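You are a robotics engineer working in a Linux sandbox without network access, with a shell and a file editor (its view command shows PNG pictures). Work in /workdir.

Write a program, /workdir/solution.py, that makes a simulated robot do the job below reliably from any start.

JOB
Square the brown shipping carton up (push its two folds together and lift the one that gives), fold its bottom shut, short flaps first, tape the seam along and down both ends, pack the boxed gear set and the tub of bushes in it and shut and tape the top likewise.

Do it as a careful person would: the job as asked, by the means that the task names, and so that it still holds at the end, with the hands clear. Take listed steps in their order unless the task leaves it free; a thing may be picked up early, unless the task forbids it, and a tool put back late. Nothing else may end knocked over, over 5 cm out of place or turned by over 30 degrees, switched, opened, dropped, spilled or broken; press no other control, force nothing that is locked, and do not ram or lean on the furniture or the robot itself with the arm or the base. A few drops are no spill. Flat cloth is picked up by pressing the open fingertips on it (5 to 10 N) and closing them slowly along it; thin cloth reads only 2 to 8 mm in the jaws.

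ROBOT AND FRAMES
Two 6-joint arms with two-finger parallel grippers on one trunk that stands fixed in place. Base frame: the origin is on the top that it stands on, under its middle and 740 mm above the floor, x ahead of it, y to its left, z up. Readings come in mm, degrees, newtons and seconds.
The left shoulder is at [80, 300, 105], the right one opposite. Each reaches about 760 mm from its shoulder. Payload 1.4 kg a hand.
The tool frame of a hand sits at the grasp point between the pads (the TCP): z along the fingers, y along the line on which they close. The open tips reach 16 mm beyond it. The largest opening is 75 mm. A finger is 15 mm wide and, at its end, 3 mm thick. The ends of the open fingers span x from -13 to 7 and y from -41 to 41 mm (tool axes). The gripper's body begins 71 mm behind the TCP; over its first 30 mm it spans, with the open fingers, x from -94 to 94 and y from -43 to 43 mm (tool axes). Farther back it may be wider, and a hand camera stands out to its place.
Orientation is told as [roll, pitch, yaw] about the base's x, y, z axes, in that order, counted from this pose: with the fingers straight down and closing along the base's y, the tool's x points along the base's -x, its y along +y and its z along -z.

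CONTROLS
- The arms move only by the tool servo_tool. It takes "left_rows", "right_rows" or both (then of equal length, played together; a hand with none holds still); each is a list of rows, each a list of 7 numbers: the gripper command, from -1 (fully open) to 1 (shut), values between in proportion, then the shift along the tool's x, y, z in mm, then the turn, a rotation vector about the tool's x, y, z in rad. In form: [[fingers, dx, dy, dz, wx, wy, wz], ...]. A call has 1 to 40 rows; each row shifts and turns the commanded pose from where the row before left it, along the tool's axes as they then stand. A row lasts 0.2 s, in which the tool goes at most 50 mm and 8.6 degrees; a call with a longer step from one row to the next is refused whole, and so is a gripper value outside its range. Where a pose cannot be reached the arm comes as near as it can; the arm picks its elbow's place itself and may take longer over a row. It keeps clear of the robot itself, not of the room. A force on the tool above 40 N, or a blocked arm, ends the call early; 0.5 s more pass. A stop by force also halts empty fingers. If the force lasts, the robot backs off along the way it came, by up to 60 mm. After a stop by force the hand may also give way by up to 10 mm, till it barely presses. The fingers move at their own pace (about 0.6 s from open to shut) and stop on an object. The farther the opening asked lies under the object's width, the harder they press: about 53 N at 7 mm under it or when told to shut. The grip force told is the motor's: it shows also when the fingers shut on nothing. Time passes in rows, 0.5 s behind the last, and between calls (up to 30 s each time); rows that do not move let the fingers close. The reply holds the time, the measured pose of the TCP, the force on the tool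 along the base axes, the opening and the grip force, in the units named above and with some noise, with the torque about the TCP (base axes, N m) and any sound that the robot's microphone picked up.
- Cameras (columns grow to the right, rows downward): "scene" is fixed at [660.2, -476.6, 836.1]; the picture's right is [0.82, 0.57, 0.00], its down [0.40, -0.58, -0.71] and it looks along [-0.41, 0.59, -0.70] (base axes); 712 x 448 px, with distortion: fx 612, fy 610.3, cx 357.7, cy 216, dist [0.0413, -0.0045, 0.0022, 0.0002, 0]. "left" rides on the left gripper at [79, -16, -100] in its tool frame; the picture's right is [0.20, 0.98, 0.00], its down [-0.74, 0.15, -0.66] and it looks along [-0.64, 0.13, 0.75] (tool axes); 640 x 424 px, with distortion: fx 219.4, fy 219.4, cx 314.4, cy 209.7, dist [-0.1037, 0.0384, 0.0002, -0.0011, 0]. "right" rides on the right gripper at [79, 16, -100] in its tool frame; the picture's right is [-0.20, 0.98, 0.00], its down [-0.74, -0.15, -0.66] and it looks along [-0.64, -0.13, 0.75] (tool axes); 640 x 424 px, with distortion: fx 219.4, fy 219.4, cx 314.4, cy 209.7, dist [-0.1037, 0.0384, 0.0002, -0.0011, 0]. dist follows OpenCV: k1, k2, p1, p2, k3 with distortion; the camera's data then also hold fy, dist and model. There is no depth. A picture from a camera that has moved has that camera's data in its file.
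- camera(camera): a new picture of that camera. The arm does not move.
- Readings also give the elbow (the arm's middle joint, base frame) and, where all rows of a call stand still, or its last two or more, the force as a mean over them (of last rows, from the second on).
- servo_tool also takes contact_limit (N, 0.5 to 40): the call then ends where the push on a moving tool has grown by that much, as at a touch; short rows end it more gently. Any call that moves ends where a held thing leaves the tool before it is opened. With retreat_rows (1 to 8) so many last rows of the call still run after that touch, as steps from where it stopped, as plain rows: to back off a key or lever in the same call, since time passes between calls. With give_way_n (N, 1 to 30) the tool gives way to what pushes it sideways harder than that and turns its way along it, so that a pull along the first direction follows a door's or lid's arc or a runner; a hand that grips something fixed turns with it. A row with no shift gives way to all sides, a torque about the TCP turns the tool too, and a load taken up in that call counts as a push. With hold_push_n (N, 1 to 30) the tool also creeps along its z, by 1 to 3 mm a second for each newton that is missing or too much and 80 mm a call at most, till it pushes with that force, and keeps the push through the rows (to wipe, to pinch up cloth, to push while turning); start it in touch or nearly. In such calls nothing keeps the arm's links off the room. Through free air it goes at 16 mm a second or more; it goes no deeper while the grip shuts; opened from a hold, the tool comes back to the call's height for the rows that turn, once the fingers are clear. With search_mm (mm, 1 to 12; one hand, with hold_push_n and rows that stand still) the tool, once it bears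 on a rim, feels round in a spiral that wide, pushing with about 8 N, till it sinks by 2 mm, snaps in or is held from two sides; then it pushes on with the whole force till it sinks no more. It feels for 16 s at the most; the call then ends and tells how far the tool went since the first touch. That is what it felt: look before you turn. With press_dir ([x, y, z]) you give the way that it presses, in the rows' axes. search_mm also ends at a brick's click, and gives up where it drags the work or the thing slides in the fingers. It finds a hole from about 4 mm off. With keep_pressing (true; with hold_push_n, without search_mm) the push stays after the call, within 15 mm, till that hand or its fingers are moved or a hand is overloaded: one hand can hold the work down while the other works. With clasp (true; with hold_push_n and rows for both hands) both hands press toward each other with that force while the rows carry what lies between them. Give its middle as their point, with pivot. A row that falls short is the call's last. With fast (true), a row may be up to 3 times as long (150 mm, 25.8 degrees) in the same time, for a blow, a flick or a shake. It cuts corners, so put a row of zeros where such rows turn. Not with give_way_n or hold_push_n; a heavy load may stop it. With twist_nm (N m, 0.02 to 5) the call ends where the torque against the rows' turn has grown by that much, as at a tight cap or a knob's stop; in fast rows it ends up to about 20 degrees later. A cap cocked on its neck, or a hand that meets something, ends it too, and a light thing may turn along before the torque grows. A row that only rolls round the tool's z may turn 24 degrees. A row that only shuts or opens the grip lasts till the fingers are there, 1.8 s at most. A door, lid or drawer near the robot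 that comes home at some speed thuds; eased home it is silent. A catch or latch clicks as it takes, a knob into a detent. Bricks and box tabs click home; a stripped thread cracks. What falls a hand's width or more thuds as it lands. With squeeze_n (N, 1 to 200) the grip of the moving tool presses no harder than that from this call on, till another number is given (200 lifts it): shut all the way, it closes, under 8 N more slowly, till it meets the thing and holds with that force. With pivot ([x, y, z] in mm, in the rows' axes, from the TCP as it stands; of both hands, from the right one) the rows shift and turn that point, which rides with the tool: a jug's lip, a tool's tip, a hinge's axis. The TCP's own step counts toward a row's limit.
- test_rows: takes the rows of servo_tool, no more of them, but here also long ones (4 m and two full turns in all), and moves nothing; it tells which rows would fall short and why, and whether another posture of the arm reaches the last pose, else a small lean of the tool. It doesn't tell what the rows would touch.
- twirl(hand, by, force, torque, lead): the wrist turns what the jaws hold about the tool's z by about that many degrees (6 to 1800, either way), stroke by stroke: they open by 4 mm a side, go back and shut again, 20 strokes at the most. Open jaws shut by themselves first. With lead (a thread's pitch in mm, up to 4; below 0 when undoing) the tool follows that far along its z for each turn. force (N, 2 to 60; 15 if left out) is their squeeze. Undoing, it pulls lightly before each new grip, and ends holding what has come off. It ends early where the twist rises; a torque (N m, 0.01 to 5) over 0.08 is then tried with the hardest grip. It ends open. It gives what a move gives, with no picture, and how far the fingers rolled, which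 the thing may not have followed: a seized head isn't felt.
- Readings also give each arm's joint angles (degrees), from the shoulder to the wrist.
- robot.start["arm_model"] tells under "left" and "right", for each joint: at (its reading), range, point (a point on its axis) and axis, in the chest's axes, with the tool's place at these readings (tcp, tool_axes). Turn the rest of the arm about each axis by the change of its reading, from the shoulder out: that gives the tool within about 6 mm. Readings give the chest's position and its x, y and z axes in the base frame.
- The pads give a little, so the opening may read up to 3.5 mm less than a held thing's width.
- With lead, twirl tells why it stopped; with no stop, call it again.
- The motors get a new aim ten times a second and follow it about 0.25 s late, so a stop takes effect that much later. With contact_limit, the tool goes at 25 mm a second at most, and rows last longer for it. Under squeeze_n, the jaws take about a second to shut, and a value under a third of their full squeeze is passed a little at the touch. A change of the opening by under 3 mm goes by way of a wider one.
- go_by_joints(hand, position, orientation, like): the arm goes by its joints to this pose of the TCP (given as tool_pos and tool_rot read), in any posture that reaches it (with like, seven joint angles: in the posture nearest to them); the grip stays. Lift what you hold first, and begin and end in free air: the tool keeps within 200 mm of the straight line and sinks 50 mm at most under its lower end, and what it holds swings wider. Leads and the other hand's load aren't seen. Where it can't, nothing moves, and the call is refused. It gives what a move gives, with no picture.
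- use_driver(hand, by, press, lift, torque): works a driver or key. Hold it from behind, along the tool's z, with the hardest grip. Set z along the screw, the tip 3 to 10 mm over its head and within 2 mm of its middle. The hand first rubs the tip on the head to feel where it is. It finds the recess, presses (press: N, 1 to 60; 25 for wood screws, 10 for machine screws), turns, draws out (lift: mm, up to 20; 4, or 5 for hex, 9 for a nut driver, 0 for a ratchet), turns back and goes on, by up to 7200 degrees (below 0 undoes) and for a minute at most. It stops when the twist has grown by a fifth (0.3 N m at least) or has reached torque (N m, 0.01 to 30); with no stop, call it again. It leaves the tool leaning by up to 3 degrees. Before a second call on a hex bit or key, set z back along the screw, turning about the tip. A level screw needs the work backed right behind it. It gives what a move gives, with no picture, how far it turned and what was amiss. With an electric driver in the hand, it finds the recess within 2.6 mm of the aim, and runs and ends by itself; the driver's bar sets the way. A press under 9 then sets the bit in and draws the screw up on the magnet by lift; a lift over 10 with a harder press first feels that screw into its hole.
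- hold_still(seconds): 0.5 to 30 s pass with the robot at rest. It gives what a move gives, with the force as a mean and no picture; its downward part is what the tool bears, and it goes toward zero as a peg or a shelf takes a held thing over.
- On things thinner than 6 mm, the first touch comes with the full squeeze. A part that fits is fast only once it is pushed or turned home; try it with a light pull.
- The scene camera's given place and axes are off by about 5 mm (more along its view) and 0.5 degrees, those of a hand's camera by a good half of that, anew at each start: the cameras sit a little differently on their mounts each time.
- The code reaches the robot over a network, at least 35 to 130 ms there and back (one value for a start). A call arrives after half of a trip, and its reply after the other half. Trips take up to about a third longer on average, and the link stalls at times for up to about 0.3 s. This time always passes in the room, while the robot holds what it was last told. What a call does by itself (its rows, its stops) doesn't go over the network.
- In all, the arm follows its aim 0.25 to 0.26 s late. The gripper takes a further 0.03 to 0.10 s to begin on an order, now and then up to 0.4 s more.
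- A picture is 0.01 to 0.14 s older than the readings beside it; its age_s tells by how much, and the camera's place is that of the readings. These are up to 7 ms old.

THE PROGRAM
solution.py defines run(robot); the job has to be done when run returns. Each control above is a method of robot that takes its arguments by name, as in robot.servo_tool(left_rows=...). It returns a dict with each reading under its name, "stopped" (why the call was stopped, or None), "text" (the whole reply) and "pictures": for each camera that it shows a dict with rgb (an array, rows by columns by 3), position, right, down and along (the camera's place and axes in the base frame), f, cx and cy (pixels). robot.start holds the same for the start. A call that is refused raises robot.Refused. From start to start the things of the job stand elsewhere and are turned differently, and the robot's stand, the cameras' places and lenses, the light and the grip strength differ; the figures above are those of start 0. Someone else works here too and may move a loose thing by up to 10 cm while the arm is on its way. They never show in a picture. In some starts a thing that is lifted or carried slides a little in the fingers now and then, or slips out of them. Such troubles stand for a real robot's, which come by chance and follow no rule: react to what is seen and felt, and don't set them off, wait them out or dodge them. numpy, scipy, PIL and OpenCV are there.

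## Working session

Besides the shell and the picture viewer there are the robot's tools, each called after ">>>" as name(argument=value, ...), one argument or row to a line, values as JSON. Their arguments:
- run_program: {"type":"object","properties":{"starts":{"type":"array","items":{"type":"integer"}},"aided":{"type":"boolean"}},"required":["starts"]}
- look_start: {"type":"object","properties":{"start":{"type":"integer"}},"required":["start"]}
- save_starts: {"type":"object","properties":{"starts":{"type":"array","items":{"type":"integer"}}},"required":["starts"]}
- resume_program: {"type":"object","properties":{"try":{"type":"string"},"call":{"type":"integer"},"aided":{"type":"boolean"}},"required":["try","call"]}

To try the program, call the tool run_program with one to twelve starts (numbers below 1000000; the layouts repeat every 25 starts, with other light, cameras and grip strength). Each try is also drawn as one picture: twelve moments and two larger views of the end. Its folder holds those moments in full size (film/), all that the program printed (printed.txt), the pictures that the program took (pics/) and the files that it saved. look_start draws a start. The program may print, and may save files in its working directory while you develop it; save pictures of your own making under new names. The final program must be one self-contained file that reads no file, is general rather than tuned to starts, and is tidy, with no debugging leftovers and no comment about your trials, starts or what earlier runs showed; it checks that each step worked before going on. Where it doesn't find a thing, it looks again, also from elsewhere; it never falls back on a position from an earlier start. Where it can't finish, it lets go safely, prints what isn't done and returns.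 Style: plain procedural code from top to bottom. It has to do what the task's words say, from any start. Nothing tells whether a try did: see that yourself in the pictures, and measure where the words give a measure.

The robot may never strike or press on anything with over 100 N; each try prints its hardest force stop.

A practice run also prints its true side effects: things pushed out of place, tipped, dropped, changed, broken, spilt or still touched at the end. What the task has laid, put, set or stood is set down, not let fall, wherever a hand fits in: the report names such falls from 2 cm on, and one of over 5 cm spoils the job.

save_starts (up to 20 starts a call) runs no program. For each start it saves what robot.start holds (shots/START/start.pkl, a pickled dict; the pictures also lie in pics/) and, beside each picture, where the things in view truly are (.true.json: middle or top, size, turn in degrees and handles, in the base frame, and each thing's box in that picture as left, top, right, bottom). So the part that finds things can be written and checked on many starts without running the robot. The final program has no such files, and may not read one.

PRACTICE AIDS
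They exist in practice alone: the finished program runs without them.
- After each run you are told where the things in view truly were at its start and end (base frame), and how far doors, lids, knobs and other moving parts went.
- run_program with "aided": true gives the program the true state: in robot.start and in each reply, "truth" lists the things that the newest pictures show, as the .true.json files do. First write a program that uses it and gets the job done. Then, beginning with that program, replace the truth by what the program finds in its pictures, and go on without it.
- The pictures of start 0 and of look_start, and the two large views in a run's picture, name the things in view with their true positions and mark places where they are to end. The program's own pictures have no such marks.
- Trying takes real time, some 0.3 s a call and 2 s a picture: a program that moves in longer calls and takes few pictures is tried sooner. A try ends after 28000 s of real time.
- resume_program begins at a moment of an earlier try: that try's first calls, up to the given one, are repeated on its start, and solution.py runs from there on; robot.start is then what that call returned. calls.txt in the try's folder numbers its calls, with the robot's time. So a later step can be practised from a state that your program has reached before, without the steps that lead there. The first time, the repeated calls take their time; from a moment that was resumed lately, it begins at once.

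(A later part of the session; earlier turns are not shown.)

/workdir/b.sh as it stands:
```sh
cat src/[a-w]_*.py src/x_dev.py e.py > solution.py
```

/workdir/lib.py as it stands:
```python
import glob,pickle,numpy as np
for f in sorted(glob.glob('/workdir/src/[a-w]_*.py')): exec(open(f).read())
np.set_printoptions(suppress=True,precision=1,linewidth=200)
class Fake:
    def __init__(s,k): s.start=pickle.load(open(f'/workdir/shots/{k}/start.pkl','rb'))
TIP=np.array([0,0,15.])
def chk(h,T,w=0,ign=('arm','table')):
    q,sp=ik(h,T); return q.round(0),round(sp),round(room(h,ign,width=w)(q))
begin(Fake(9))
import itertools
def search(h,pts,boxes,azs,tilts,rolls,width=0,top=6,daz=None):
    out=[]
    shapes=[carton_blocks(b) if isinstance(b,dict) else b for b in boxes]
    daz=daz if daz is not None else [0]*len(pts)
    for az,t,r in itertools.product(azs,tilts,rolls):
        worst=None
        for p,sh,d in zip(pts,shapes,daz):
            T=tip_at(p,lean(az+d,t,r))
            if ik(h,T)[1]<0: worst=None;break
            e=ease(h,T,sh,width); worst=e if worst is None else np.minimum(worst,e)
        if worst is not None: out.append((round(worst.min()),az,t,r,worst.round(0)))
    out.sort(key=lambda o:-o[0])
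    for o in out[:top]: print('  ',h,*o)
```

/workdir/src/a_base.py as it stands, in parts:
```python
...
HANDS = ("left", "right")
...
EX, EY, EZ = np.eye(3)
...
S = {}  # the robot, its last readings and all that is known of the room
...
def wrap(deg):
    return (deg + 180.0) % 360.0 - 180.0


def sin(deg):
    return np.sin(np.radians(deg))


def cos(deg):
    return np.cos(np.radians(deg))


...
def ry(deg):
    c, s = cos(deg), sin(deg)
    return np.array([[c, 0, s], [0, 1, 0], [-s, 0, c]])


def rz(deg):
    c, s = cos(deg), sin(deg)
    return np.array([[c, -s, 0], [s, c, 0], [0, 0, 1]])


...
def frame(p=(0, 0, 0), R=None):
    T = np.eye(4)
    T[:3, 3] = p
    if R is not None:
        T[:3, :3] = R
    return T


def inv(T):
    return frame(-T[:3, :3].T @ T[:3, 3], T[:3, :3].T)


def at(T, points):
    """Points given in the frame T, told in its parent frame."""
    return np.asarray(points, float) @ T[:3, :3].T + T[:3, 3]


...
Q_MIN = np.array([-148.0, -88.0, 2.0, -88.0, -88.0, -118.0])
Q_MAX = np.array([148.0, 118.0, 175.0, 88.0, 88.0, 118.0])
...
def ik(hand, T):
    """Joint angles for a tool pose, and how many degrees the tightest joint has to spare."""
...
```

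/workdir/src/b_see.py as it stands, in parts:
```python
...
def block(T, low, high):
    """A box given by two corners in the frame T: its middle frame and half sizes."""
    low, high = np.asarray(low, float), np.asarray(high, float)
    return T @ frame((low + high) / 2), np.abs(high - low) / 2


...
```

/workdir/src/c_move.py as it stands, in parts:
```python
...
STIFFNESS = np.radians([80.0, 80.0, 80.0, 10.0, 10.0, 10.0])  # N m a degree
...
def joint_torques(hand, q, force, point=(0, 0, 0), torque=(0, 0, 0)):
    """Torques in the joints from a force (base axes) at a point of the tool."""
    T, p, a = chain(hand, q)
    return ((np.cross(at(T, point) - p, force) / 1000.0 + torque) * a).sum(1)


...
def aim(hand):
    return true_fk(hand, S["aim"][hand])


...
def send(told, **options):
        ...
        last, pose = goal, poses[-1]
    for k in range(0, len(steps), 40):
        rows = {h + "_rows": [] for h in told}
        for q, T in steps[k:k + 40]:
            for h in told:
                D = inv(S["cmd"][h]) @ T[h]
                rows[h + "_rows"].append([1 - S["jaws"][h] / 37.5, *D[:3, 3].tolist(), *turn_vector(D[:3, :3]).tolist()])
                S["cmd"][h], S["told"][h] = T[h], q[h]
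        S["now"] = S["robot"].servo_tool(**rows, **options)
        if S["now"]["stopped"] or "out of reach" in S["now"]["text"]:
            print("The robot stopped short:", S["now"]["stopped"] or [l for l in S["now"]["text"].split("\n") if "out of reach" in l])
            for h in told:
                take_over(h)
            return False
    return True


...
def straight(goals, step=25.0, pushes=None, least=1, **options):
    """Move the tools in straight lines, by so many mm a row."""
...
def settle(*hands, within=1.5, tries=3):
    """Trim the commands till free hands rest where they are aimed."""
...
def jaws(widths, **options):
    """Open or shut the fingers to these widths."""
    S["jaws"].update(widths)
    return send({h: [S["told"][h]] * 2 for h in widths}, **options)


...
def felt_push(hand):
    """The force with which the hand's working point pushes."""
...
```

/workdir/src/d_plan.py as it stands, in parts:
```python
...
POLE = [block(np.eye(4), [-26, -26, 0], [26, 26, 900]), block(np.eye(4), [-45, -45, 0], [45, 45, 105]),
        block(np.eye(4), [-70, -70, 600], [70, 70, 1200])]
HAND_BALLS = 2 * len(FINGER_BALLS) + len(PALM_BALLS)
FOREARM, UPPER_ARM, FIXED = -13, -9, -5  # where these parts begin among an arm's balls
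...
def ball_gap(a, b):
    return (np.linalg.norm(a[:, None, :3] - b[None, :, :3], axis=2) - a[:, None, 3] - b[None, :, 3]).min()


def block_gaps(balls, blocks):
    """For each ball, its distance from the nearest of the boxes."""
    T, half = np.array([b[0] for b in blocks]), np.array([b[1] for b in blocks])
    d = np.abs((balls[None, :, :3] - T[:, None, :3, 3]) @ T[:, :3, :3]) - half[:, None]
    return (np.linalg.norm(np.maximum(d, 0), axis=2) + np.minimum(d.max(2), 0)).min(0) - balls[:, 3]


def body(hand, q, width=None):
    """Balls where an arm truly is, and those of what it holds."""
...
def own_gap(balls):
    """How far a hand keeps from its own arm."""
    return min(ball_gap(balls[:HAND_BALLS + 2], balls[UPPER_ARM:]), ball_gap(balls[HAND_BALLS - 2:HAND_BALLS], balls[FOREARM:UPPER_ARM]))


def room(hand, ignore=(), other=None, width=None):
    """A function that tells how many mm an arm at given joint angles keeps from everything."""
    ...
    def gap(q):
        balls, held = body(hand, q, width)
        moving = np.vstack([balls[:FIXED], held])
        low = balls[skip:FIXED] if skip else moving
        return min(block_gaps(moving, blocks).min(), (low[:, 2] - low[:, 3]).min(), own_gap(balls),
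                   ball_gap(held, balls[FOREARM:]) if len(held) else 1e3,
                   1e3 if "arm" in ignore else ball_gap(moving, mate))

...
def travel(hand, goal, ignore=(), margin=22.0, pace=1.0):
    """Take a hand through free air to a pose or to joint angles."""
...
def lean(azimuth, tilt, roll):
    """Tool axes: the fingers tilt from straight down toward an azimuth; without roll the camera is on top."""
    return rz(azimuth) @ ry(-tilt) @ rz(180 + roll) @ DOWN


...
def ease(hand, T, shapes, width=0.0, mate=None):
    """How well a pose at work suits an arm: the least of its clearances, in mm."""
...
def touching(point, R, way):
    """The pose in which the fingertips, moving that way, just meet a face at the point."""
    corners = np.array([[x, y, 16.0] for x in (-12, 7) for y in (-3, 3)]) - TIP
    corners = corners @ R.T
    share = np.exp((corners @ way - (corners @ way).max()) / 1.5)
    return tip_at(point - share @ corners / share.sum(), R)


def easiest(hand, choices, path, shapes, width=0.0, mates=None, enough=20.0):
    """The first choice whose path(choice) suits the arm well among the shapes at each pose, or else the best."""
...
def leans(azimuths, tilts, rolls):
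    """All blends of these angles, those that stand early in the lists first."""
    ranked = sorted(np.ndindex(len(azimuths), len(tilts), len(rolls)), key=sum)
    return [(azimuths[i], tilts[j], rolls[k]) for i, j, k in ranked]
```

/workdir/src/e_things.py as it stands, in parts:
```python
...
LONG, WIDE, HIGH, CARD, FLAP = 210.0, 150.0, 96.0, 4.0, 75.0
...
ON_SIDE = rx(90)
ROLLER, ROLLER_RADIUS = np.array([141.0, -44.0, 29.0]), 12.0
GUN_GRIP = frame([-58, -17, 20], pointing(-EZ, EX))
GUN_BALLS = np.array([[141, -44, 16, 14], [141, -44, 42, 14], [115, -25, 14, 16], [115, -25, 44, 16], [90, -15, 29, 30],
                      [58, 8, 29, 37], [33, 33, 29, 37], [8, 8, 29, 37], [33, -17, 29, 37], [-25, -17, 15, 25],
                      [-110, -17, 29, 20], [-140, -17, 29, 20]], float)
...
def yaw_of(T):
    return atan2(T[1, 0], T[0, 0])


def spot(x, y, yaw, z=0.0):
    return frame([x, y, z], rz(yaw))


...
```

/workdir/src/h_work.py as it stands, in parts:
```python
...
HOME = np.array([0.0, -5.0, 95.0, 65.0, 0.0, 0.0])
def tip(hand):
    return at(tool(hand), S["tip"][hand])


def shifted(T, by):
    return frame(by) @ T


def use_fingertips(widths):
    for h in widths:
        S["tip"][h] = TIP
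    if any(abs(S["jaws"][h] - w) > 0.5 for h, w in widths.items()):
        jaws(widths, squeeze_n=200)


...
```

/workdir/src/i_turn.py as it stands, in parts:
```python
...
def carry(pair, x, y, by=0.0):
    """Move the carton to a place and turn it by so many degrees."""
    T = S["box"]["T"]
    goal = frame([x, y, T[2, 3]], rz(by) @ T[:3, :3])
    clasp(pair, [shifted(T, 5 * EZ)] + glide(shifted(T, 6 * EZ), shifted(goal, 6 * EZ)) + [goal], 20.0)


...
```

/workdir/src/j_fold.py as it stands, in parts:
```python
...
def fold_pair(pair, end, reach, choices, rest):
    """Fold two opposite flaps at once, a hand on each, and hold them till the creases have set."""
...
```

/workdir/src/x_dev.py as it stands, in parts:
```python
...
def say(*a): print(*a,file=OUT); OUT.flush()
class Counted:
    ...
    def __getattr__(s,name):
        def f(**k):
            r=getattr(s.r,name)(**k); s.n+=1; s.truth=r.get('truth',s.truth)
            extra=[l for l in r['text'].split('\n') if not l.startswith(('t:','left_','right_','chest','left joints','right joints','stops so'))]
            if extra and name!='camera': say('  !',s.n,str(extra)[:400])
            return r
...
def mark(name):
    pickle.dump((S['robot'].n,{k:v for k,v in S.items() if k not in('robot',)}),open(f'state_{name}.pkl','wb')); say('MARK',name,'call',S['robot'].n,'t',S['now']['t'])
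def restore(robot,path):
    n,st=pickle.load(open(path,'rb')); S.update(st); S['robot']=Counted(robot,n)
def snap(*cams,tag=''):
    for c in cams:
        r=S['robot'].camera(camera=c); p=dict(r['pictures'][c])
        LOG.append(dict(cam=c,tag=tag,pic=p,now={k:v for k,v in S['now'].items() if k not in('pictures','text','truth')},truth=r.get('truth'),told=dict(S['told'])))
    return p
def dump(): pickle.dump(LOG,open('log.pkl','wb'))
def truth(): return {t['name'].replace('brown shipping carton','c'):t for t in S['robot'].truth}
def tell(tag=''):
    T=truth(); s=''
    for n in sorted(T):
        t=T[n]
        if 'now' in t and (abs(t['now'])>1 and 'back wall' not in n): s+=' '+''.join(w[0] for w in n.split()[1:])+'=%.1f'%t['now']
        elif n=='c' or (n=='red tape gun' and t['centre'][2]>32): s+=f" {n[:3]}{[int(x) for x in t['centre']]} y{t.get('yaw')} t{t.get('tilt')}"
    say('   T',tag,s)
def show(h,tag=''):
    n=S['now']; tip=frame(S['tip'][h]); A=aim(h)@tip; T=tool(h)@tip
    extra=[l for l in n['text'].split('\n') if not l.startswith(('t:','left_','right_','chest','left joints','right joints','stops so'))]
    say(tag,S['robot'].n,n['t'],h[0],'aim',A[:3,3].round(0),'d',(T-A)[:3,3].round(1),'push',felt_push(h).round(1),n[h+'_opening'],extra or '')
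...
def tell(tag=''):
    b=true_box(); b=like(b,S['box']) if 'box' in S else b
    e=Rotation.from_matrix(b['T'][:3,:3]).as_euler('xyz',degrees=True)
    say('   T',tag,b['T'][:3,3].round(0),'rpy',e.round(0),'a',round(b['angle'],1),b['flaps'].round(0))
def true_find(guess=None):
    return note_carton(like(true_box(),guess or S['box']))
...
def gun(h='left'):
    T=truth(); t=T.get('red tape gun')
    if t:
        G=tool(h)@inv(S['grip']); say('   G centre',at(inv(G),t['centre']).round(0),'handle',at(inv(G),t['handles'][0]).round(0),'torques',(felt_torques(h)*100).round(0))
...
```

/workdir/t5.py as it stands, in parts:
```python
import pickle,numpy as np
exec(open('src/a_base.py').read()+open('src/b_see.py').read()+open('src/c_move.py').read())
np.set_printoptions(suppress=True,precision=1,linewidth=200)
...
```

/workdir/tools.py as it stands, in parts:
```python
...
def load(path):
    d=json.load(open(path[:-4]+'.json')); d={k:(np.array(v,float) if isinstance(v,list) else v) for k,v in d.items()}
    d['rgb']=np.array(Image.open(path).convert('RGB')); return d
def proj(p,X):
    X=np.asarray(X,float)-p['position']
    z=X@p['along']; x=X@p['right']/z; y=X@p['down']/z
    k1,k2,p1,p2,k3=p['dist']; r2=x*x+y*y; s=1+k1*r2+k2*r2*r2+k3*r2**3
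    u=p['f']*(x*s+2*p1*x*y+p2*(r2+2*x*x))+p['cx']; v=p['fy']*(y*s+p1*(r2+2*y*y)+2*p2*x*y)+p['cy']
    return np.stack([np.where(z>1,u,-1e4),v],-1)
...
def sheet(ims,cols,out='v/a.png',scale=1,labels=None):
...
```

View /workdir/v/a.png

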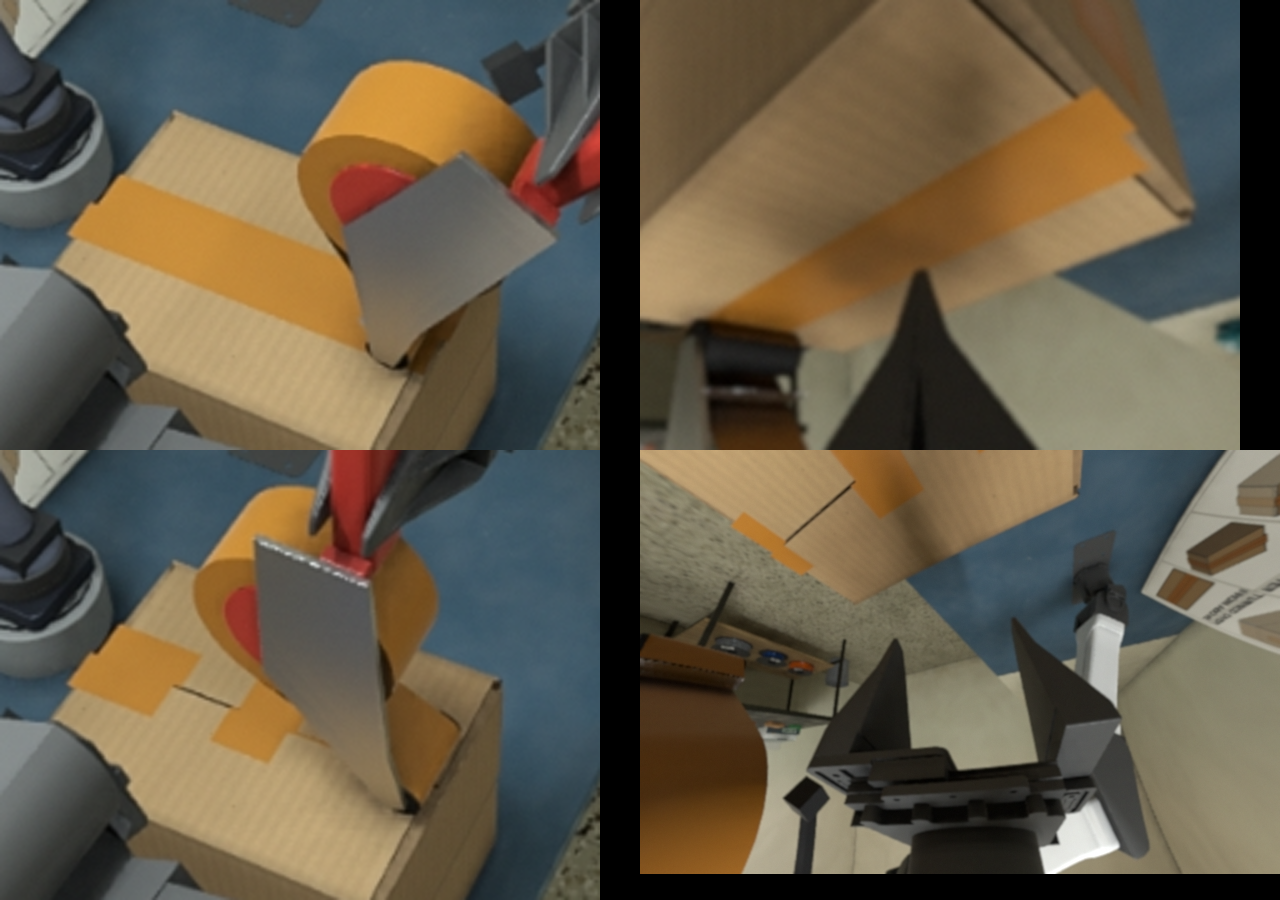

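```bash
cd /workdir; sed -i 's/np.array(\[141.0, -44.0, 29.0\])/np.array([141.0, -49.0, 29.0])/; s/\[141, -44, 16, 14\], \[141, -44, 42, 14\]/[141, -49, 16, 14], [141, -49, 42, 14]/' src/e_things.py
cat > t8.py <<'E'
exec(open('lib.py').read())
def gun_at(seam,u,z,leanf):
    R=ry(leanf)@np.column_stack([-EZ,-EX,EY])
    return seam@frame([u,0,z],R)@frame(-ROLLER)
e_=LONG/2+CARD+12
WAY=[gun_at(np.eye(4),*a) for a in [(-e_-10,-50,4),(-e_,5,4),(-e_+40,12,8),(0,12,25),(e_-6,12,48),(e_,-45,50),(e_+10,-45,32)]]
FORCE=[5.5*EX,5.5*EX,-6*EZ,-6*EZ,-6*EZ,-5.5*EX,-5*EX]
def heldballs(grip): 
    b=GUN_BALLS.copy(); b[:,:3]=at(inv(grip),b[:,:3]); return b
def grip_of(rev,pitch): return GUN_GRIP@frame(R=ry(pitch)@rz(180*rev))
FRONT=[block(frame([345,0,0],ry(27)),[0,-450,0],[10,280,297])]
BACK=[block(frame([-68,0,0],ry(-27)),[-10,-200,0],[0,450,297])]
def score(h,grip,x,y,yaw,gap,verbose=False):
    Q=[];sp=99; tp=at(inv(grip),ROLLER)
    for top in (104,175):
        F=spot(x,y,yaw,top)
        for G,f in zip(WAY,FORCE):
            q,s=ik(h,F@G@grip)
            if s<0 and not verbose: return -99
            Q.append((q,F[:3,:3]@f,s))
    for q,f,s in Q:
        q2=q+joint_torques(h,q,f,tp)/STIFFNESS+joint_torques(h,q,4.5*EZ,at(inv(grip),[15,-3,29]))/STIFFNESS
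        s2=min((q2-Q_MIN).min(),(Q_MAX-q2).min())
        g=gap(q); o=own_gap(body(h,q2,22)[0])
        if verbose: print('    ',q.round(),round(s),round(s2),round(g),round(o))
        sp=min(sp,2*s,3*s2,g,o)
    return sp
if __name__=='__main__':
  for kind,P in (('B',FRONT),('A',BACK)):
   S['things']['poster']=P
   for h in HANDS:
    if kind=='A' and h=='right': continue
    for rev,pitch in [(0,-12),(0,0),(0,12),(0,24),(0,36),(0,48),(1,0),(1,15),(1,30),(1,40)]:
      grip=grip_of(rev,pitch); S['held'][h]=heldballs(grip); gap=room(h,('arm',),width=22); out=[]
      for x in (170,200,225,250):
        for y in range(-180,181,30):
          for yaw in range(-180,180,10):
            if x+109*abs(cos(yaw))+79*abs(sin(yaw))>345: continue
            if ik(h,spot(x,y,yaw,104)@WAY[5]@grip)[1]<0: continue
            s=score(h,grip,x,y,yaw,gap)
            if s>4: out.append((round(s),x,y,yaw))
      out.sort(reverse=True)
      if out: print(kind,h,rev,pitch,len(out),out[:7])
E
time python3 t8.py
```

```text
B left 0 0 4 [(8, 225, 180, 70), (5, 225, 150, 70), (5, 200, 150, 60), (5, 200, 150, 50)]
B left 0 12 1 [(8, 250, 120, 90)]
A left 0 -12 8 [(14, 225, -150, 0), (13, 225, -180, 0), (13, 200, -180, -10), (8, 200, 30, -20), (8, 170, 60, -10), (7, 200, 60, -10), (6, 225, -120, 0)]
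A left 0 0 3 [(15, 225, -150, 0), (9, 225, -120, 0), (6, 225, -90, 0)]
A left 0 12 1 [(8, 250, 120, 90)]
real	0m22.858s
user	0m22.709s
sys	0m0.071s
```

```bash
cd /workdir; cat > t9.py <<'E'
__name__='x'
exec(open('t8.py').read())
S['things']['poster']=FRONT
def detail(h,rev,pitch,x,y,yaw):
    grip=grip_of(rev,pitch); S['held'][h]=heldballs(grip); print(h,rev,pitch,x,y,yaw); tp=at(inv(grip),ROLLER)
    for top in (104,175):
      F=spot(x,y,yaw,top)
      for G,f in list(zip(WAY,FORCE)):
        T=F@G@grip; q,sp=ik(h,T); balls,held=body(h,q,22); mv=np.vstack([balls[:FIXED],held]); g=block_gaps(mv,POLE)
        d=joint_torques(h,q,F[:3,:3]@f,tp)/STIFFNESS+joint_torques(h,q,4.5*EZ,at(inv(grip),[15,-3,29]))/STIFFNESS
        print('  ',q.round(),d[3:].round(),round(sp),'pole',round(g.min()),g.argmin()-HAND_BALLS,'own',round(own_gap(balls)),'held',round(ball_gap(held,balls[FOREARM:])),'post',round(block_gaps(mv,FRONT).min()))
detail('left',0,20,230,80,85)
detail('left',0,0,215,150,60)
from scipy.optimize import differential_evolution
def soft(v,h,rev):
    pitch,x,y,yaw=v; grip=grip_of(rev,pitch)
    return -min(ik(h,spot(x,y,yaw,top)@G@grip)[1] for top in (104,175) for G in WAY)
for h,rev in (('right',1),('left',1),('right',0)):
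  for lo in (-180,-90,0,90):
    r=differential_evolution(soft,[(-10,45),(150,260),(-200,200),(lo,lo+90)],args=(h,rev),maxiter=15,popsize=10,polish=False,seed=1)
    if -r.fun>-10: print(h,rev,round(-r.fun),r.x.round())
E
time python3 t9.py
```

```text
left 0 20 230 80 85
   [-86.  11.  80.  62.  67. -65.] [9. 6. 7.] 21 pole 15 2 own 165 held 132 post 112
   [-86.  13.  64.  75.  67. -65.] [9. 6. 7.] 13 pole 16 2 own 155 held 127 post 136
   [-83.  -2.  81.  67.  66. -61.] [-0. -1. -1.] 21 pole 22 -6 own 159 held 133 post 136
   [-67. -42. 114.  47.  50. -49.] [ 2. -0.  1.] 38 pole 104 -1 own 165 held 160 post 130
   [ 58. -43. 124.  57. -72.  -3.] [-2.  2.  3.] 16 pole 88 7 own 69 held 126 post 121
   [ 61. -42. 138.  49. -75.   3.] [ 9. -8. -8.] 13 pole 89 7 own 37 held 109 post 94
   [ 40. -59. 134.  44. -53. -10.] [ 4. -8. -8.] 29 pole 107 7 own 66 held 109 post 94
   [-86.  19.  53.  81.  67. -65.] [9. 6. 7.] 7 pole 15 2 own 150 held 124 post 144
   [-86.  33.  14. 105.  67. -65.] [9. 6. 7.] -17 pole 16 2 own 127 held 112 post 165
   [-83.  10.  48.  87.  66. -61.] [-0. -1. -1.] 1 pole 14 2 own 142 held 123 post 168
   [-67. -33.  91.  60.  50. -49.] [ 2. -0.  1.] 28 pole 91 0 own 156 held 155 post 162
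   [ 58. -35. 104.  70. -72.  -3.] [-2.  2.  3.] 16 pole 108 7 own 73 held 140 post 153
   [ 61. -37. 120.  63. -75.   3.] [ 9. -8. -8.] 13 pole 100 7 own 70 held 132 post 127
   [ 40. -50. 114.  54. -53. -10.] [ 4. -8. -8.] 34 pole 113 7 own 96 held 126 post 126
left 0 0 215 150 60
   [-105.  -32.  143.  -21.   75.   -4.] [4. 5. 7.] 13 pole 12 -1 own 155 held 137 post 178
   [-105.  -34.  131.   -7.   75.   -4.] [4. 5. 7.] 13 pole 22 -1 own 151 held 144 post 195
   [-98. -47. 133.   4.  68.  -8.] [ 0. -0. -1.] 20 pole 71 -1 own 154 held 129 post 181
   [ -8. -68. 136.  21. -22. -25.] [ 2. -0.  1.] 20 pole 164 17 own 110 held 117 post 144
   [ 47. -26. 139. -23. -77. -48.] [-2. -0.  3.] 11 pole 158 7 own 72 held 127 post 93
   [ 47. -17. 149. -42. -77. -50.] [ 5. -5. -8.] 11 pole 188 7 own 76 held 128 post 65
   [ 44. -36. 148. -22. -74. -32.] [ 5. -5. -8.] 14 pole 133 7 own 90 held 135 post 60
   [-105.  -32.  126.   -5.   75.   -4.] [4. 5. 7.] 13 pole 12 -1 own 150 held 156 post 207
   [-105.  -30.  113.    8.   75.   -4.] [4. 5. 7.] 13 pole 22 -1 own 145 held 169 post 227
   [-98. -40. 114.  16.  68.  -8.] [ 0.  0. -1.] 20 pole 71 -1 own 147 held 168 post 213
   [ -8. -57. 118.  29. -22. -25.] [ 2. -0.  1.] 31 pole 164 17 own 130 held 146 post 177
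   [ 47. -26. 123.  -7. -77. -48.] [-2. -0.  3.] 11 pole 155 7 own 63 held 123 post 125
   [ 47. -23. 135. -22. -77. -50.] [ 5. -5. -8.] 11 pole 166 7 own 68 held 124 post 97
   [ 44. -36. 132.  -6. -74. -32.] [ 5. -5. -8.] 14 pole 131 7 own 89 held 141 post 92
right 1 -1 [   2.  234.   10. -146.]
left 1 -2 [  3. 181.  -3.  82.]
left 1 1 [  4. 254.  29.  96.]
right 0 39 [  -3.  231.  172. -177.]
right 0 8 [ -8. 259. -70.  88.]
right 0 44 [ -8. 259. 198. 154.]
real	0m7.630s
user	0m7.555s
sys	0m0.043s
```

```bash
cd /workdir; python3 - <<'E'
from tools import *
ims=[]
for k in (22,4,5,6,17,14):
    p=load(f'shots/{k}/pics/000_scene.png'); im=p['rgb'].copy()
    T={}
    for c in ('scene','left','right'):
        for t in json.load(open(f'shots/{k}/pics/000_{c}.true.json'))['things']: T[t['name']]=t
    t=T.get('carton leaflet')
    if t:
        print(t)
        a=np.radians(t['yaw']); ex=np.array([np.cos(a),np.sin(a),0]); ey=np.array([-np.sin(a),np.cos(a),0]); c=np.array(t['centre'])*[1,1,0]
        P=[c+sx*210*ex+v*ey+[0,0,z] for sx,v,z in ((-1,-96,0),(1,-96,0),(1,38,265),(-1,38,265))]
        cv2.polylines(im,[proj(p,P).astype(np.int32)],True,(255,0,0))
    ims.append(im)
sheet(ims,3,scale=0.75,labels=[22,4,5,6,17,14])
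E
```

```text
{'name': 'carton leaflet', 'centre': [441.0, 65.0, 133.0], 'size': [420.0, 193.0, 265.0], 'yaw': -87.0, 'tilt': 0, 'foot_top_z': [0.0, 265.0], 'box': [431, -311, 1505, 997]}
{'name': 'carton leaflet', 'centre': [507.0, -64.0, 133.0], 'size': [420.0, 193.0, 265.0], 'yaw': -86.0, 'tilt': 0, 'foot_top_z': [0.0, 265.0], 'box': [329, -168, 1505, 997]}
{'name': 'carton leaflet', 'centre': [447.0, -184.0, 133.0], 'size': [420.0, 193.0, 265.0], 'yaw': -92.0, 'tilt': 0, 'foot_top_z': [0.0, 265.0], 'box': [206, 92, 1505, 997]}
{'name': 'carton leaflet', 'centre': [464.0, -108.0, 133.0], 'size': [420.0, 193.0, 265.0], 'yaw': -100.0, 'tilt': 0, 'foot_top_z': [0.0, 265.0], 'box': [308, 104, 1473, 953]}
```

View /workdir/v/a.png

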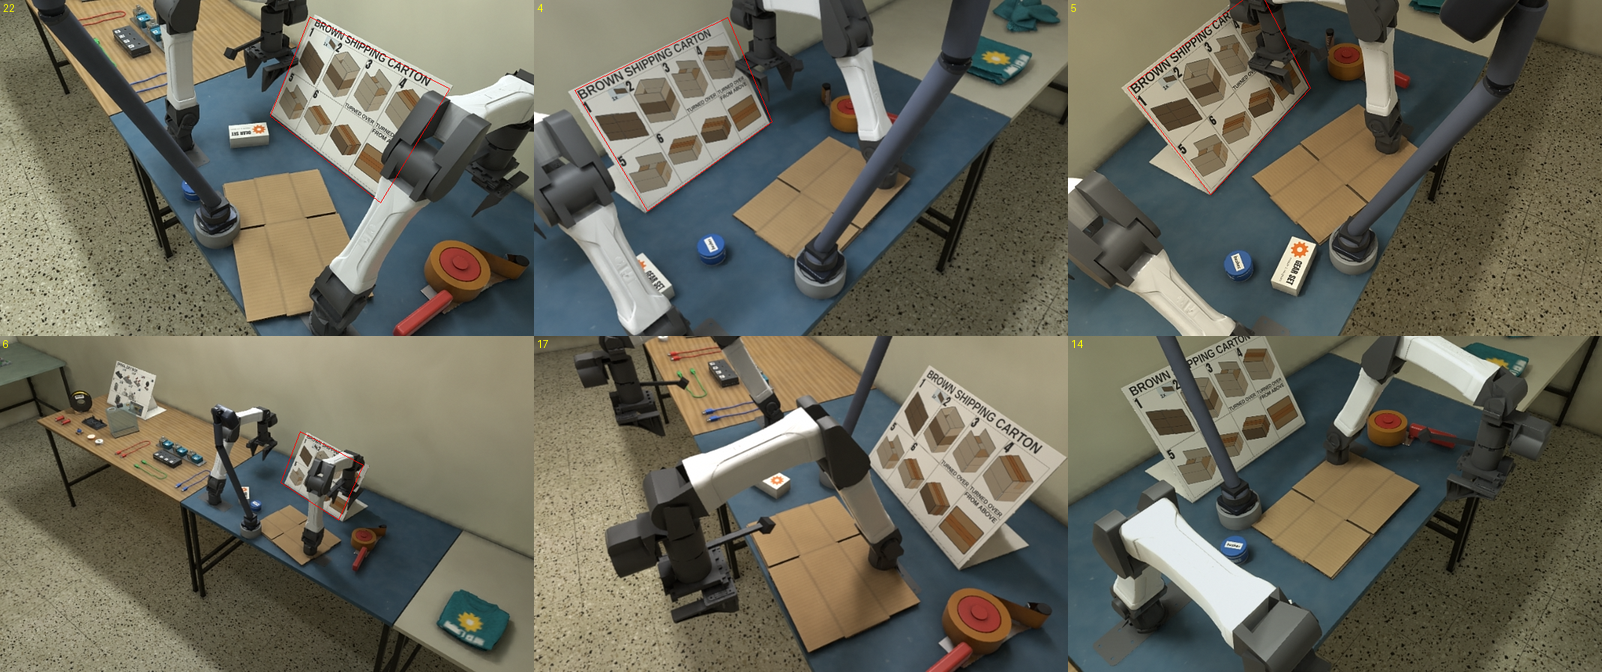

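```bash
cd /workdir; cat > t9.py <<'E'
__name__='x'
exec(open('t8.py').read())
import sys
PB={4:(507,-64,-86),5:(447,-184,-92),6:(464,-108,-100),12:(501,-91,-93),15:(482,-238,-96),22:(441,65,-87),23:(471,-228,-83),24:(482,-78,-102)}
def poster(x,y,yaw): 
    F=spot(x,y,yaw+90); return [block(F@frame([-96,0,0],ry(27)),[0,-210,0],[6,210,297]),block(np.eye(4),[x+140,-900,0],[x+200,900,900])]
POS={k:poster(*v) for k,v in PB.items()}
res=[]
for h in HANDS:
  for pitch in (-12,0,12,24,36):
    grip=grip_of(0,pitch); S['held'][h]=heldballs(grip); gap=room(h,('arm',),width=22); tp=at(inv(grip),ROLLER); cm=at(inv(grip),[15,-3,29])
    W=[G@grip for G in WAY]
    for top in (104,175):
      for x in range(150,331,20):
        for y in range(-240,301,30):
          for yaw in range(-180,180,10):
            F=spot(x,y,yaw,top); Q=[]
            for i in (5,1,0,6,2,3,4):
                q,s=ik(h,F@W[i])
                if s<4: break
                Q.append((q,F[:3,:3]@FORCE[i],s))
            else:
                cb=[block(spot(x,y,yaw),[-109,-79,0],[109,79,top])]
                sp=min(block_gaps(np.array([[60,300,40,42],[60,-300,40,42],[0,0,20,45.]]),cb)); B=[]
                for q,f,s in Q:
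                    if sp<5: break
                    q2=q+(joint_torques(h,q,f,tp)+joint_torques(h,q,4.5*EZ,cm))/STIFFNESS
                    sp=min(sp,2*s,3*min((q2-Q_MIN).min(),(Q_MAX-q2).min()),gap(q),own_gap(body(h,q2,22)[0]))
                    B.append(np.vstack(body(h,q,22)))
                if sp<5: continue
                B=np.vstack(B+[np.column_stack([at(spot(x,y,yaw),[[a,b,0] for a in (-109,-50,0,50,109) for b in (-79,0,79)]),np.zeros(15)])])
                res.append((h,pitch,top,x,y,yaw,sp,{k:block_gaps(B,P).min() for k,P in POS.items()}))
pickle.dump(res,open('v/stations.pkl','wb'))
for top in (104,175):
  for h in HANDS:
    print(top,h,'free',sorted([(round(r[6]),*r[3:6],r[1]) for r in res if r[0]==h and r[2]==top],reverse=True)[:5])
    for k in PB: print('  ',k,sorted([(round(min(r[6],r[7][k])),*r[3:6],r[1]) for r in res if r[0]==h and r[2]==top],reverse=True)[:5])
E
time python3 t9.py
```

```text
104 left free [(40, 330, 300, 110, 0), (40, 330, 300, 100, 0), (40, 330, 270, 100, 0), (40, 330, 270, 90, 0), (40, 330, 240, 90, 0)]
   4 [(40, 330, 300, 100, 0), (39, 330, 300, 90, 0), (39, 290, 180, 80, 0), (38, 330, 270, 100, 0), (37, 330, 300, 100, -12)]
   5 [(40, 330, 300, 110, 0), (40, 330, 300, 100, 0), (40, 330, 270, 100, 0), (40, 330, 270, 90, 0), (40, 330, 240, 90, 0)]
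   6 [(40, 330, 300, 110, 0), (40, 330, 300, 100, 0), (40, 330, 270, 100, 0), (40, 330, 270, 90, 0), (40, 290, 180, 80, 0)]
   12 [(40, 330, 300, 110, 0), (40, 330, 300, 100, 0), (40, 330, 270, 100, 0), (40, 310, 210, 80, 0), (40, 310, 180, 70, 0)]
   15 [(40, 330, 300, 110, 0), (40, 330, 300, 100, 0), (40, 330, 270, 100, 0), (40, 330, 270, 90, 0), (40, 330, 240, 90, 0)]
   22 [(27, 310, 30, 90, 12), (26, 310, 240, 90, 0), (26, 310, 240, 90, -12), (26, 310, 180, 90, 12), (26, 310, 180, 90, 0)]
   23 [(40, 330, 300, 110, 0), (40, 330, 300, 100, 0), (40, 330, 270, 100, 0), (40, 330, 270, 90, 0), (40, 330, 240, 90, 0)]
   24 [(40, 330, 300, 110, 0), (40, 330, 300, 100, 0), (40, 330, 210, 70, 0), (40, 310, 210, 80, 0), (40, 310, 180, 80, 0)]
104 right free [(39, 330, -240, 100, 0), (37, 330, -210, 100, 0), (36, 330, -180, 100, 0), (35, 330, 0, 90, -12), (35, 330, -240, 100, -12)]
   4 [(29, 310, -240, 100, 0), (29, 310, -240, 100, -12), (27, 310, -210, 100, 0), (27, 310, -210, 100, -12), (25, 310, -240, 90, -12)]
   5 [(25, 310, -210, 90, -12), (25, 310, -240, 90, -12), (24, 310, -180, 90, -12), (24, 310, -240, 90, 0), (23, 310, -120, 90, -12)]
   6 [(25, 330, -60, 80, -12), (24, 330, -120, 80, -12), (24, 330, -150, 80, -12), (23, 330, -90, 80, -12), (22, 330, -180, 80, -12)]
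   12 [(25, 290, -30, 90, -12), (23, 290, -60, 90, -12), (21, 290, -90, 90, -12), (20, 290, -240, 90, -12), (18, 290, 0, 90, -12)]
   15 [(25, 290, -30, 90, -12), (23, 290, -60, 90, -12), (20, 290, -90, 90, -12), (18, 290, 0, 90, -12), (18, 270, -30, 90, -12)]
   22 [(27, 330, -180, 100, 0), (27, 330, -180, 100, -12), (26, 330, -150, 100, 0), (26, 330, -150, 100, -12), (26, 330, -210, 100, 0)]
   23 [(26, 310, -60, 100, -12), (25, 330, -120, 90, -12), (25, 330, -180, 100, 0), (25, 330, -180, 100, -12), (25, 310, -60, 100, 0)]
   24 [(24, 330, -150, 80, -12), (24, 330, -180, 80, -12), (23, 330, -210, 80, -12), (22, 330, -120, 80, -12), (19, 330, -240, 90, 0)]
175 left free [(78, 330, -30, 20, -12), (76, 330, 30, 30, -12), (75, 330, 60, 40, -12), (74, 310, -90, 10, -12), (73, 330, 180, 70, -12)]
   4 [(55, 330, 300, 100, -12), (53, 310, 300, 90, -12), (52, 330, 300, 90, -12), (50, 290, 210, 70, -12), (50, 270, 180, 60, -12)]
   5 [(65, 330, 240, 80, -12), (62, 330, 210, 80, -12), (61, 330, 300, 90, -12), (60, 330, 270, 90, -12), (59, 330, 270, 80, -12)]
   6 [(61, 330, 300, 90, -12), (55, 330, 300, 100, -12), (54, 330, 300, 80, -12), (54, 310, 300, 90, -12), (54, 290, 180, 70, -12)]
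   12 [(61, 330, 300, 90, -12), (56, 290, 180, 60, -12), (55, 330, 300, 100, -12), (54, 330, 300, 80, -12), (54, 310, 300, 90, -12)]
   15 [(73, 330, 180, 70, -12), (72, 330, 150, 60, -12), (70, 310, 150, 60, -12), (69, 330, 120, 50, -12), (69, 310, 120, 50, -12)]
   22 [(29, 290, 300, 100, -12), (28, 310, 90, 90, 12), (28, 310, 60, 90, 12), (27, 290, 270, 100, 0), (27, 290, 270, 100, -12)]
   23 [(73, 330, 180, 70, -12), (65, 330, 240, 80, -12), (65, 330, 210, 70, -12), (65, 330, 180, 60, -12), (64, 310, 180, 70, -12)]
   24 [(59, 310, 210, 70, -12), (56, 310, 240, 80, -12), (56, 290, 180, 60, -12), (55, 330, 300, 100, -12), (54, 310, 300, 90, -12)]
175 right free [(55, 330, -240, 100, -12), (54, 330, -240, 90, -12), (51, 330, -210, 90, -12), (48, 330, -180, 90, -12), (47, 330, -210, 100, -12)]
   4 [(41, 290, -240, 90, -12), (39, 290, -210, 90, -12), (37, 290, -180, 90, -12), (35, 290, -150, 90, -12), (34, 290, -120, 90, -12)]
   5 [(26, 310, -240, 90, -12), (25, 310, -210, 90, -12), (24, 310, -180, 90, -12), (24, 310, -240, 90, 0), (23, 310, -120, 90, -12)]
   6 [(33, 330, -120, 80, -12), (33, 310, -240, 80, -12), (31, 310, -210, 80, -12), (30, 330, -90, 80, -12), (29, 330, -150, 80, -12)]
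   12 [(32, 290, -60, 90, -12), (32, 270, -240, 90, -12), (31, 290, -30, 90, -12), (31, 270, -180, 90, -12), (30, 290, -90, 90, -12)]
   15 [(31, 270, -180, 90, -12), (29, 270, -120, 90, -12), (28, 270, -150, 90, -12), (28, 270, -210, 90, -12), (27, 290, -30, 90, -12)]
   22 [(27, 330, -180, 100, 0), (27, 330, -180, 100, -12), (26, 330, -150, 100, 0), (26, 330, -150, 100, -12), (26, 330, -210, 100, 0)]
   23 [(29, 330, -150, 100, 0), (29, 330, -150, 100, -12), (25, 330, -120, 100, 0), (25, 330, -120, 100, -12), (25, 330, -120, 90, -12)]
   24 [(30, 330, -180, 80, -12), (27, 330, -150, 80, -12), (27, 310, -240, 80, -12), (23, 330, -210, 80, -12), (23, 310, -210, 70, -12)]
real	0m59.905s
user	0m59.468s
sys	0m0.156s
```

```bash
cd /workdir; cat > t9.py <<'E'
__name__='x'
exec(open('t8.py').read())
PB={4:(507,-64,-86),5:(447,-184,-92),6:(464,-108,-100),12:(501,-91,-93),15:(482,-238,-96),22:(441,65,-87),23:(471,-228,-83),24:(482,-78,-102)}
def poster(x,y,yaw): 
    F=spot(x,y,yaw+90); return [block(F@frame([-96,0,0],ry(28)),[0,-210,0],[90,210,300]),block(np.eye(4),[x+140,-900,0],[x+300,900,900])]
POS={k:poster(*v) for k,v in PB.items()}
def full(pitch,x,y,yaw,top,P,verbose=False):
    h='left'; S['things']['poster']=P
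    grip=grip_of(0,pitch); S['held'][h]=heldballs(grip); gap=room(h,('arm',),width=22); tp=at(inv(grip),ROLLER); cm=at(inv(grip),[15,-3,29])
    F=spot(x,y,yaw,top); C=np.column_stack([at(spot(x,y,yaw),[[a,b,0] for a in (-109,-50,0,50,109) for b in (-79,-40,0,40,79)]),np.zeros(25)])
    sc=block_gaps(C,P).min()
    if sc<8: return -99,
    B=[]; sp=99
    for G,f in zip(WAY,FORCE):
        q,s=ik(h,F@G@grip); q2=q+(joint_torques(h,q,F[:3,:3]@f,tp)+joint_torques(h,q,4.5*EZ,cm))/STIFFNESS
        sp=min(sp,2*s,3*min((q2-Q_MIN).min(),(Q_MAX-q2).min()),gap(q),own_gap(body(h,q2,22)[0])); B.append(np.vstack(body(h,q,22)))
        if sp<5: return -99,
    sh=[block(F,[-109,-79,-top],[109,79,0])]
    def best(opts,w,mate):
        b=(-99,)
        for u,v,az,t,r in opts:
            T=touching(at(F,[u,v,0]),lean(az,t,r),-EZ)
            if 2*ik('right',T)[1]-8>max(b[0],5):
                e=ease('right',T,sh,w,mate).min()
                if e>b[0]: b=(round(e),u,az-yaw,t,r)
                if e>sp: break
        return b
    a=best([(65,0,yaw+d,t,r) for d in (50,35,130,145) for t in (35,20,50) for r in (180,0)],75,np.vstack(B[:3]))
    if a[0]<5: return -99,
    b=best([(-50,-40,az,t,r) for az in (45,70,20) for t in (35,50,20) for r in (180,135,90)],0,np.vstack(B[4:]))
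    return round(min(sp,a[0],b[0],sc+10)),x,y,yaw,pitch,round(sp),a
if 1:
  res=pickle.load(open('v/stations.pkl','rb'))
  C={}
  for r in res:
    if r[0]=='left' and r[1]<=0: C.setdefault((r[1],*r[3:6]),[]).append(r)
  C={c:v for c,v in C.items() if len(v)==2}; print(len(C))
  for k in (5,6,22,24,'A400','A350','A300'):
    out=[]
    for c,v in C.items():
        if k in PB:
            if min(r[7][k] for r in v)<8 or c[1]>290: continue
        elif c[1]+109*abs(cos(c[3]))+79*abs(sin(c[3]))>int(k[1:])+25: continue
        a=full(*c,104,POS.get(k,BACK))
        if a[0]>5: out.append(min(a,full(*c,175,POS.get(k,BACK))))
    out.sort(reverse=True); print(k,len(out)); [print('   ',o) for o in out[:6]]
E
time python3 t9.py
```

```text
1020
5 103
    (24, 270, 90, 30, 0, 24, (35, 65, 50, 35, 180))
    (24, 270, 90, 30, -12, 24, (34, 65, 50, 35, 180))
    (23, 250, 90, 40, 0, 23, (24, 65, 50, 35, 180))
    (20, 270, 90, 40, 0, 39, (20, 65, 50, 35, 180))
    (20, 270, 90, 40, -12, 38, (20, 65, 50, 35, 180))
    (20, 250, 90, 40, -12, 20, (23, 65, 50, 35, 180))
6 98
    (23, 250, 90, 40, 0, 23, (24, 65, 50, 35, 180))
    (20, 250, 90, 40, -12, 20, (23, 65, 50, 35, 180))
    (19, 290, 150, 50, 0, 36, (19, 65, 50, 50, 180))
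    (19, 290, 150, 50, -12, 31, (19, 65, 50, 50, 180))
    (19, 290, 150, 40, 0, 27, (19, 65, 50, 50, 180))
    (19, 290, 150, 40, -12, 26, (19, 65, 50, 50, 180))
22 0
24 106
    (23, 250, 90, 40, 0, 23, (24, 65, 50, 35, 180))
    (22, 270, 90, 30, 0, 29, (35, 65, 50, 35, 180))
    (22, 270, 90, 30, -12, 29, (34, 65, 50, 35, 180))
    (20, 270, 90, 40, 0, 39, (20, 65, 50, 35, 180))
    (20, 270, 90, 40, -12, 38, (20, 65, 50, 35, 180))
    (20, 250, 90, 40, -12, 20, (23, 65, 50, 35, 180))
A400 260
    (40, 310, -30, 0, -12, 40, (46, 65, 50, 35, 180))
    (40, 310, -60, 0, -12, 40, (43, 65, 50, 35, 180))
    (40, 290, -90, 0, -12, 40, (42, 65, 50, 35, 180))
    (40, 270, -120, 0, -12, 40, (40, 65, 50, 35, 180))
    (39, 290, -60, 10, 0, 40, (39, 65, 50, 35, 180))
    (39, 290, -60, 10, -12, 40, (39, 65, 50, 35, 180))
A350 33
    (38, 250, -150, 0, -12, 38, (38, 65, 50, 35, 180))
    (31, 250, -120, 0, -12, 31, (41, 65, 50, 35, 180))
    (28, 250, -180, 0, -12, 30, (28, 65, 50, 35, 180))
    (25, 250, -90, 0, 0, 25, (45, 65, 50, 35, 180))
    (25, 250, -90, 0, -12, 25, (44, 65, 50, 35, 180))
    (20, 250, -60, 10, 0, 20, (42, 65, 50, 35, 180))
A300 2
    (10, 190, -180, -10, -12, 10, (22, 65, 50, 35, 180))
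    (7, 190, 30, -20, -12, 7, (49, 65, 50, 35, 180))
real	0m20.102s
user	0m20.062s
sys	0m0.087s
```

```bash
cd /workdir; python3 - <<'E'
s=open('src/c_move.py').read()
s=s.replace('''        S["now"] = S["robot"].servo_tool(**rows, **options)
''','''        S["now"] = S["robot"].servo_tool(**rows, **options)
        S["heard"] = S.get("heard", "") + "".join(line for line in S["now"]["text"].split("\\n") if line.startswith("heard"))
''')
open('src/c_move.py','w').write(s)
E
cat > src/k_tape.py <<'E'


# ---------------------------------------------------------------- taping

GUN_WEIGHT, GUN_MIDDLE = 4.5, np.array([15.0, -3.0, 29.0])
END = LONG / 2 + CARD
TAIL = 46.0  # how far the roller goes down each end
PRESS, HOLD = 6.3, 13.0  # newtons on the roller, and under the hand that holds the carton
NO_PUSH = np.zeros(3)


def seam_frame(box):
    """A frame on the shut side that is up, with x along the seam and away from the robot."""
    T = box["T"]
    yaw = wrap(2 * yaw_of(T)) / 2
    return spot(T[0, 3], T[1, 3], yaw, T[2, 3] + HIGH / 2 + CARD)


def in_hand(hand, grip):
    """Note that the hand holds the gun; grip is the tool's pose in the gun's frame."""
    S["grip"] = grip
    S["held"][hand] = np.column_stack([at(inv(grip), GUN_BALLS[:, :3]), GUN_BALLS[:, 3]])
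    S["load"][hand] = (GUN_WEIGHT, at(inv(grip), GUN_MIDDLE))
    S["tip"][hand] = at(inv(grip), ROLLER)


def note_gun(G):
    S["gun"] = G
    S["things"]["gun"] = [block(G, [-154, -30, 0], [-20, -4, 48]), block(G, [-30, -63, 0], [154, 63, 58])]


def take_gun(hand, grip):
    G = S["gun"]
    jaws({hand: 64.0}, squeeze_n=200)
    S["tip"][hand] = np.zeros(3)
    travel(hand, shifted(G @ grip, 80 * EZ))
    settle(hand)
    straight({hand: G @ grip}, 12)
    settle(hand)
    jaws({hand: 0.0})
    del S["things"]["gun"]
    in_hand(hand, grip)
    straight({hand: shifted(G @ grip, 80 * EZ)}, 10)


def lay_gun(hand, G):
    T = G @ S["grip"]
    travel(hand, shifted(T, 70 * EZ), margin=25, pace=0.6)
    settle(hand, within=3.0)
    straight({hand: shifted(T, 10 * EZ)}, 10)
    straight({hand: shifted(T, -2 * EZ)}, 3)
    S["tip"][hand] = S["load"][hand][1]
    straight({hand: T}, 3, {hand: -GUN_WEIGHT * EZ}, least=4)
    jaws({hand: 64.0})
    S["held"][hand], S["load"][hand], S["push"][hand] = np.zeros((0, 4)), (0.0, np.zeros(3)), np.zeros(6)
    S["tip"][hand] = np.zeros(3)
    straight({hand: shifted(T, 80 * EZ)}, 12)
    note_gun(G)


def rolling(seam, along, up, forward):
    """The tool's pose with the roller's axle at a place of the seam's frame and the gun leaning forward."""
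    R = ry(forward) @ np.column_stack([-EZ, -EX, EY])
    return seam @ frame([along, 0, up], R) @ frame(-ROLLER) @ S["grip"]


def holding(seam, along, up, skew, tilt):
    """The right hand with a fingertip on either side of the seam."""
    return touching(at(seam, [along, 0, up]), lean(yaw_of(seam) + skew, tilt, 180), -EZ)


def hold_flaps():
    """Press both long flaps flat with the open fingers of the right hand, near the seam's far end."""
    seam = seam_frame(S["box"])
    use_fingertips({"right": 75.0})

    def path(c):
        return [holding(seam, 58, 65, 30, c[0] + 6), holding(seam, 60, 6, 35, c[0]), holding(seam, 65, -2, c[1], c[0])]

    poses = path(easiest("right", [(t, s) for s in (48, 42) for t in (35, 42, 50)], path, [None] * 3, 75.0))
    travel("right", poses[0], margin=10)
    settle("right", within=2.5)
    straight({"right": poses[1]}, 8, {"right": -2 * EZ})
    straight({"right": poses[2]}, 5, {"right": -9 * EZ})


def tape_seam():
    """Roll one strip up the near end, along the seam and down the far end, and cut it."""
    seam, r = seam_frame(S["box"]), ROLLER_RADIUS
    ahead = seam[:3, 0]

    def roll(along, up, forward, push, step=4.0, least=1, hold=None):
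        goals, pushes = {"left": rolling(seam, along, up, forward)}, {"left": push}
        if hold is not None:
            goals["right"], pushes["right"] = aim("right"), hold
        S["heard"] = ""
        straight(goals, step, pushes, least)
        say('roll', along, up, forward, at(inv(seam), tip("left")).round(0), felt_push("left"), S["heard"])  #D
        return S["heard"]

    travel("left", rolling(seam, -END - r - 22, -TAIL, 5), margin=20, pace=0.6)
    settle("left", within=2.5)
    snap('scene'); gun(); tell()  #D
    roll(-END - r, -TAIL, 5, 0.7 * ahead)
    roll(-END - r, -TAIL, 5, PRESS * ahead, least=4, hold=-HOLD * EZ - 2.5 * ahead)
    near = at(inv(seam), tip("left"))[0] + r - 2
    roll(near - r, -3, 5, PRESS * ahead, 5)
    tell()  #D
    roll(near - r, 3, 5, ahead, least=3, hold=-9 * EZ)
    roll(near - r, r + 2, 5, ahead)
    roll(near + 7, r + 1, 5, 0.4 * ahead)
    roll(near + 7, r, 5, 0.4 * ahead - PRESS * EZ, least=4)
    roll(near + 40, r, 8, -PRESS * EZ, 5)
    straight({"right": aim("right") @ frame([0, 0, -35])}, 8, {"right": NO_PUSH})
    travel("right", HOME, margin=14)
    tell()  #D
    roll(0, r, 25, -PRESS * EZ, 5)
    roll(60, r, 40, -PRESS * EZ, 5)
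    mates = [np.vstack(body("left", S["aim"]["left"]))] * 2
    choice = easiest("right", [(s, t) for s in (45, 30, 60) for t in (35, 45, 25)],
                     lambda c: [holding(seam, -55, up, *c) for up in (25, 0)], [None] * 2, 75.0, mates)
    travel("right", holding(seam, -55, 25, *choice), margin=14)
    straight({"right": holding(seam, -55, -2, *choice)}, 6)
    roll(60, r, 42, -PRESS * EZ, least=3, hold=-HOLD * EZ)
    roll(END - 15, r, 48, -PRESS * EZ, 5)
    roll(END + 1, r, 48, -PRESS * EZ, 3)
    roll(END + r, r - 2, 50, -EZ, least=3)
    roll(END + r + 6, -8, 52, NO_PUSH)
    roll(END + r, -8, 52, -0.7 * ahead - 0.3 * EZ)
    roll(END + r, -8, 52, -PRESS * ahead - 0.3 * EZ, least=4, hold=-HOLD * EZ + 2.5 * ahead)
    roll(END + r, -TAIL, 52, -PRESS * ahead)
    snap('scene'); tell()  #D
    for forward in (42, 35, 28, 20):
        if "snap" in roll(END + r, -TAIL, forward, -PRESS * ahead, 6):
            break
    roll(END + r + 8, -TAIL, forward, NO_PUSH, least=4, hold=-6 * EZ)
    roll(END + r + 25, -TAIL + 20, 45, NO_PUSH, 8)
    straight({"right": aim("right") @ frame([0, 0, -35])}, 8, {"right": NO_PUSH})
E
sed -i "s/if extra and name!='camera': say/extra=[l for l in extra if not ('rip' in l or 'snap' in l)]\n            if extra and name!='camera': say/" src/x_dev.py
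cat > e.py <<'E'
def trial(robot):
    restore(robot,'/workdir/runs/038_start9/state_short.pkl')
    S['things']['poster']=[block(np.eye(4),[-260,-50,0],[-90,420,265])]
    G=frame([186,541,0],rz(-170)); note_gun(G)
    for i in range(3):
        T=S['box']['T']
        if np.hypot(T[0,3]-255,T[1,3]-90)<7 and abs(yaw_of(T)-40)<3: break
        carry((0,1),255,90,40-yaw_of(T)); snap('scene'); tell(); true_find()
    fold_pair((2,3),92,48,leans((0,15,30,45,60,-15),(60,52,68),(60,90,30,180,135)),50); snap('scene'); tell(); true_find()
    mark('long')
    travel('left',HOME)
    hold_flaps(); show('right'); snap('scene'); true_find(); tell()
    take_gun('left',GUN_GRIP@frame(R=ry(-4)))
    mark('gun')
    tape_seam(); tell()
    travel('right',HOME)
    lay_gun('left',G); snap('scene'); say(truth()['red tape gun']); true_find()
    mark('taped')
E
sh b.sh
```

```text
(no output)
```

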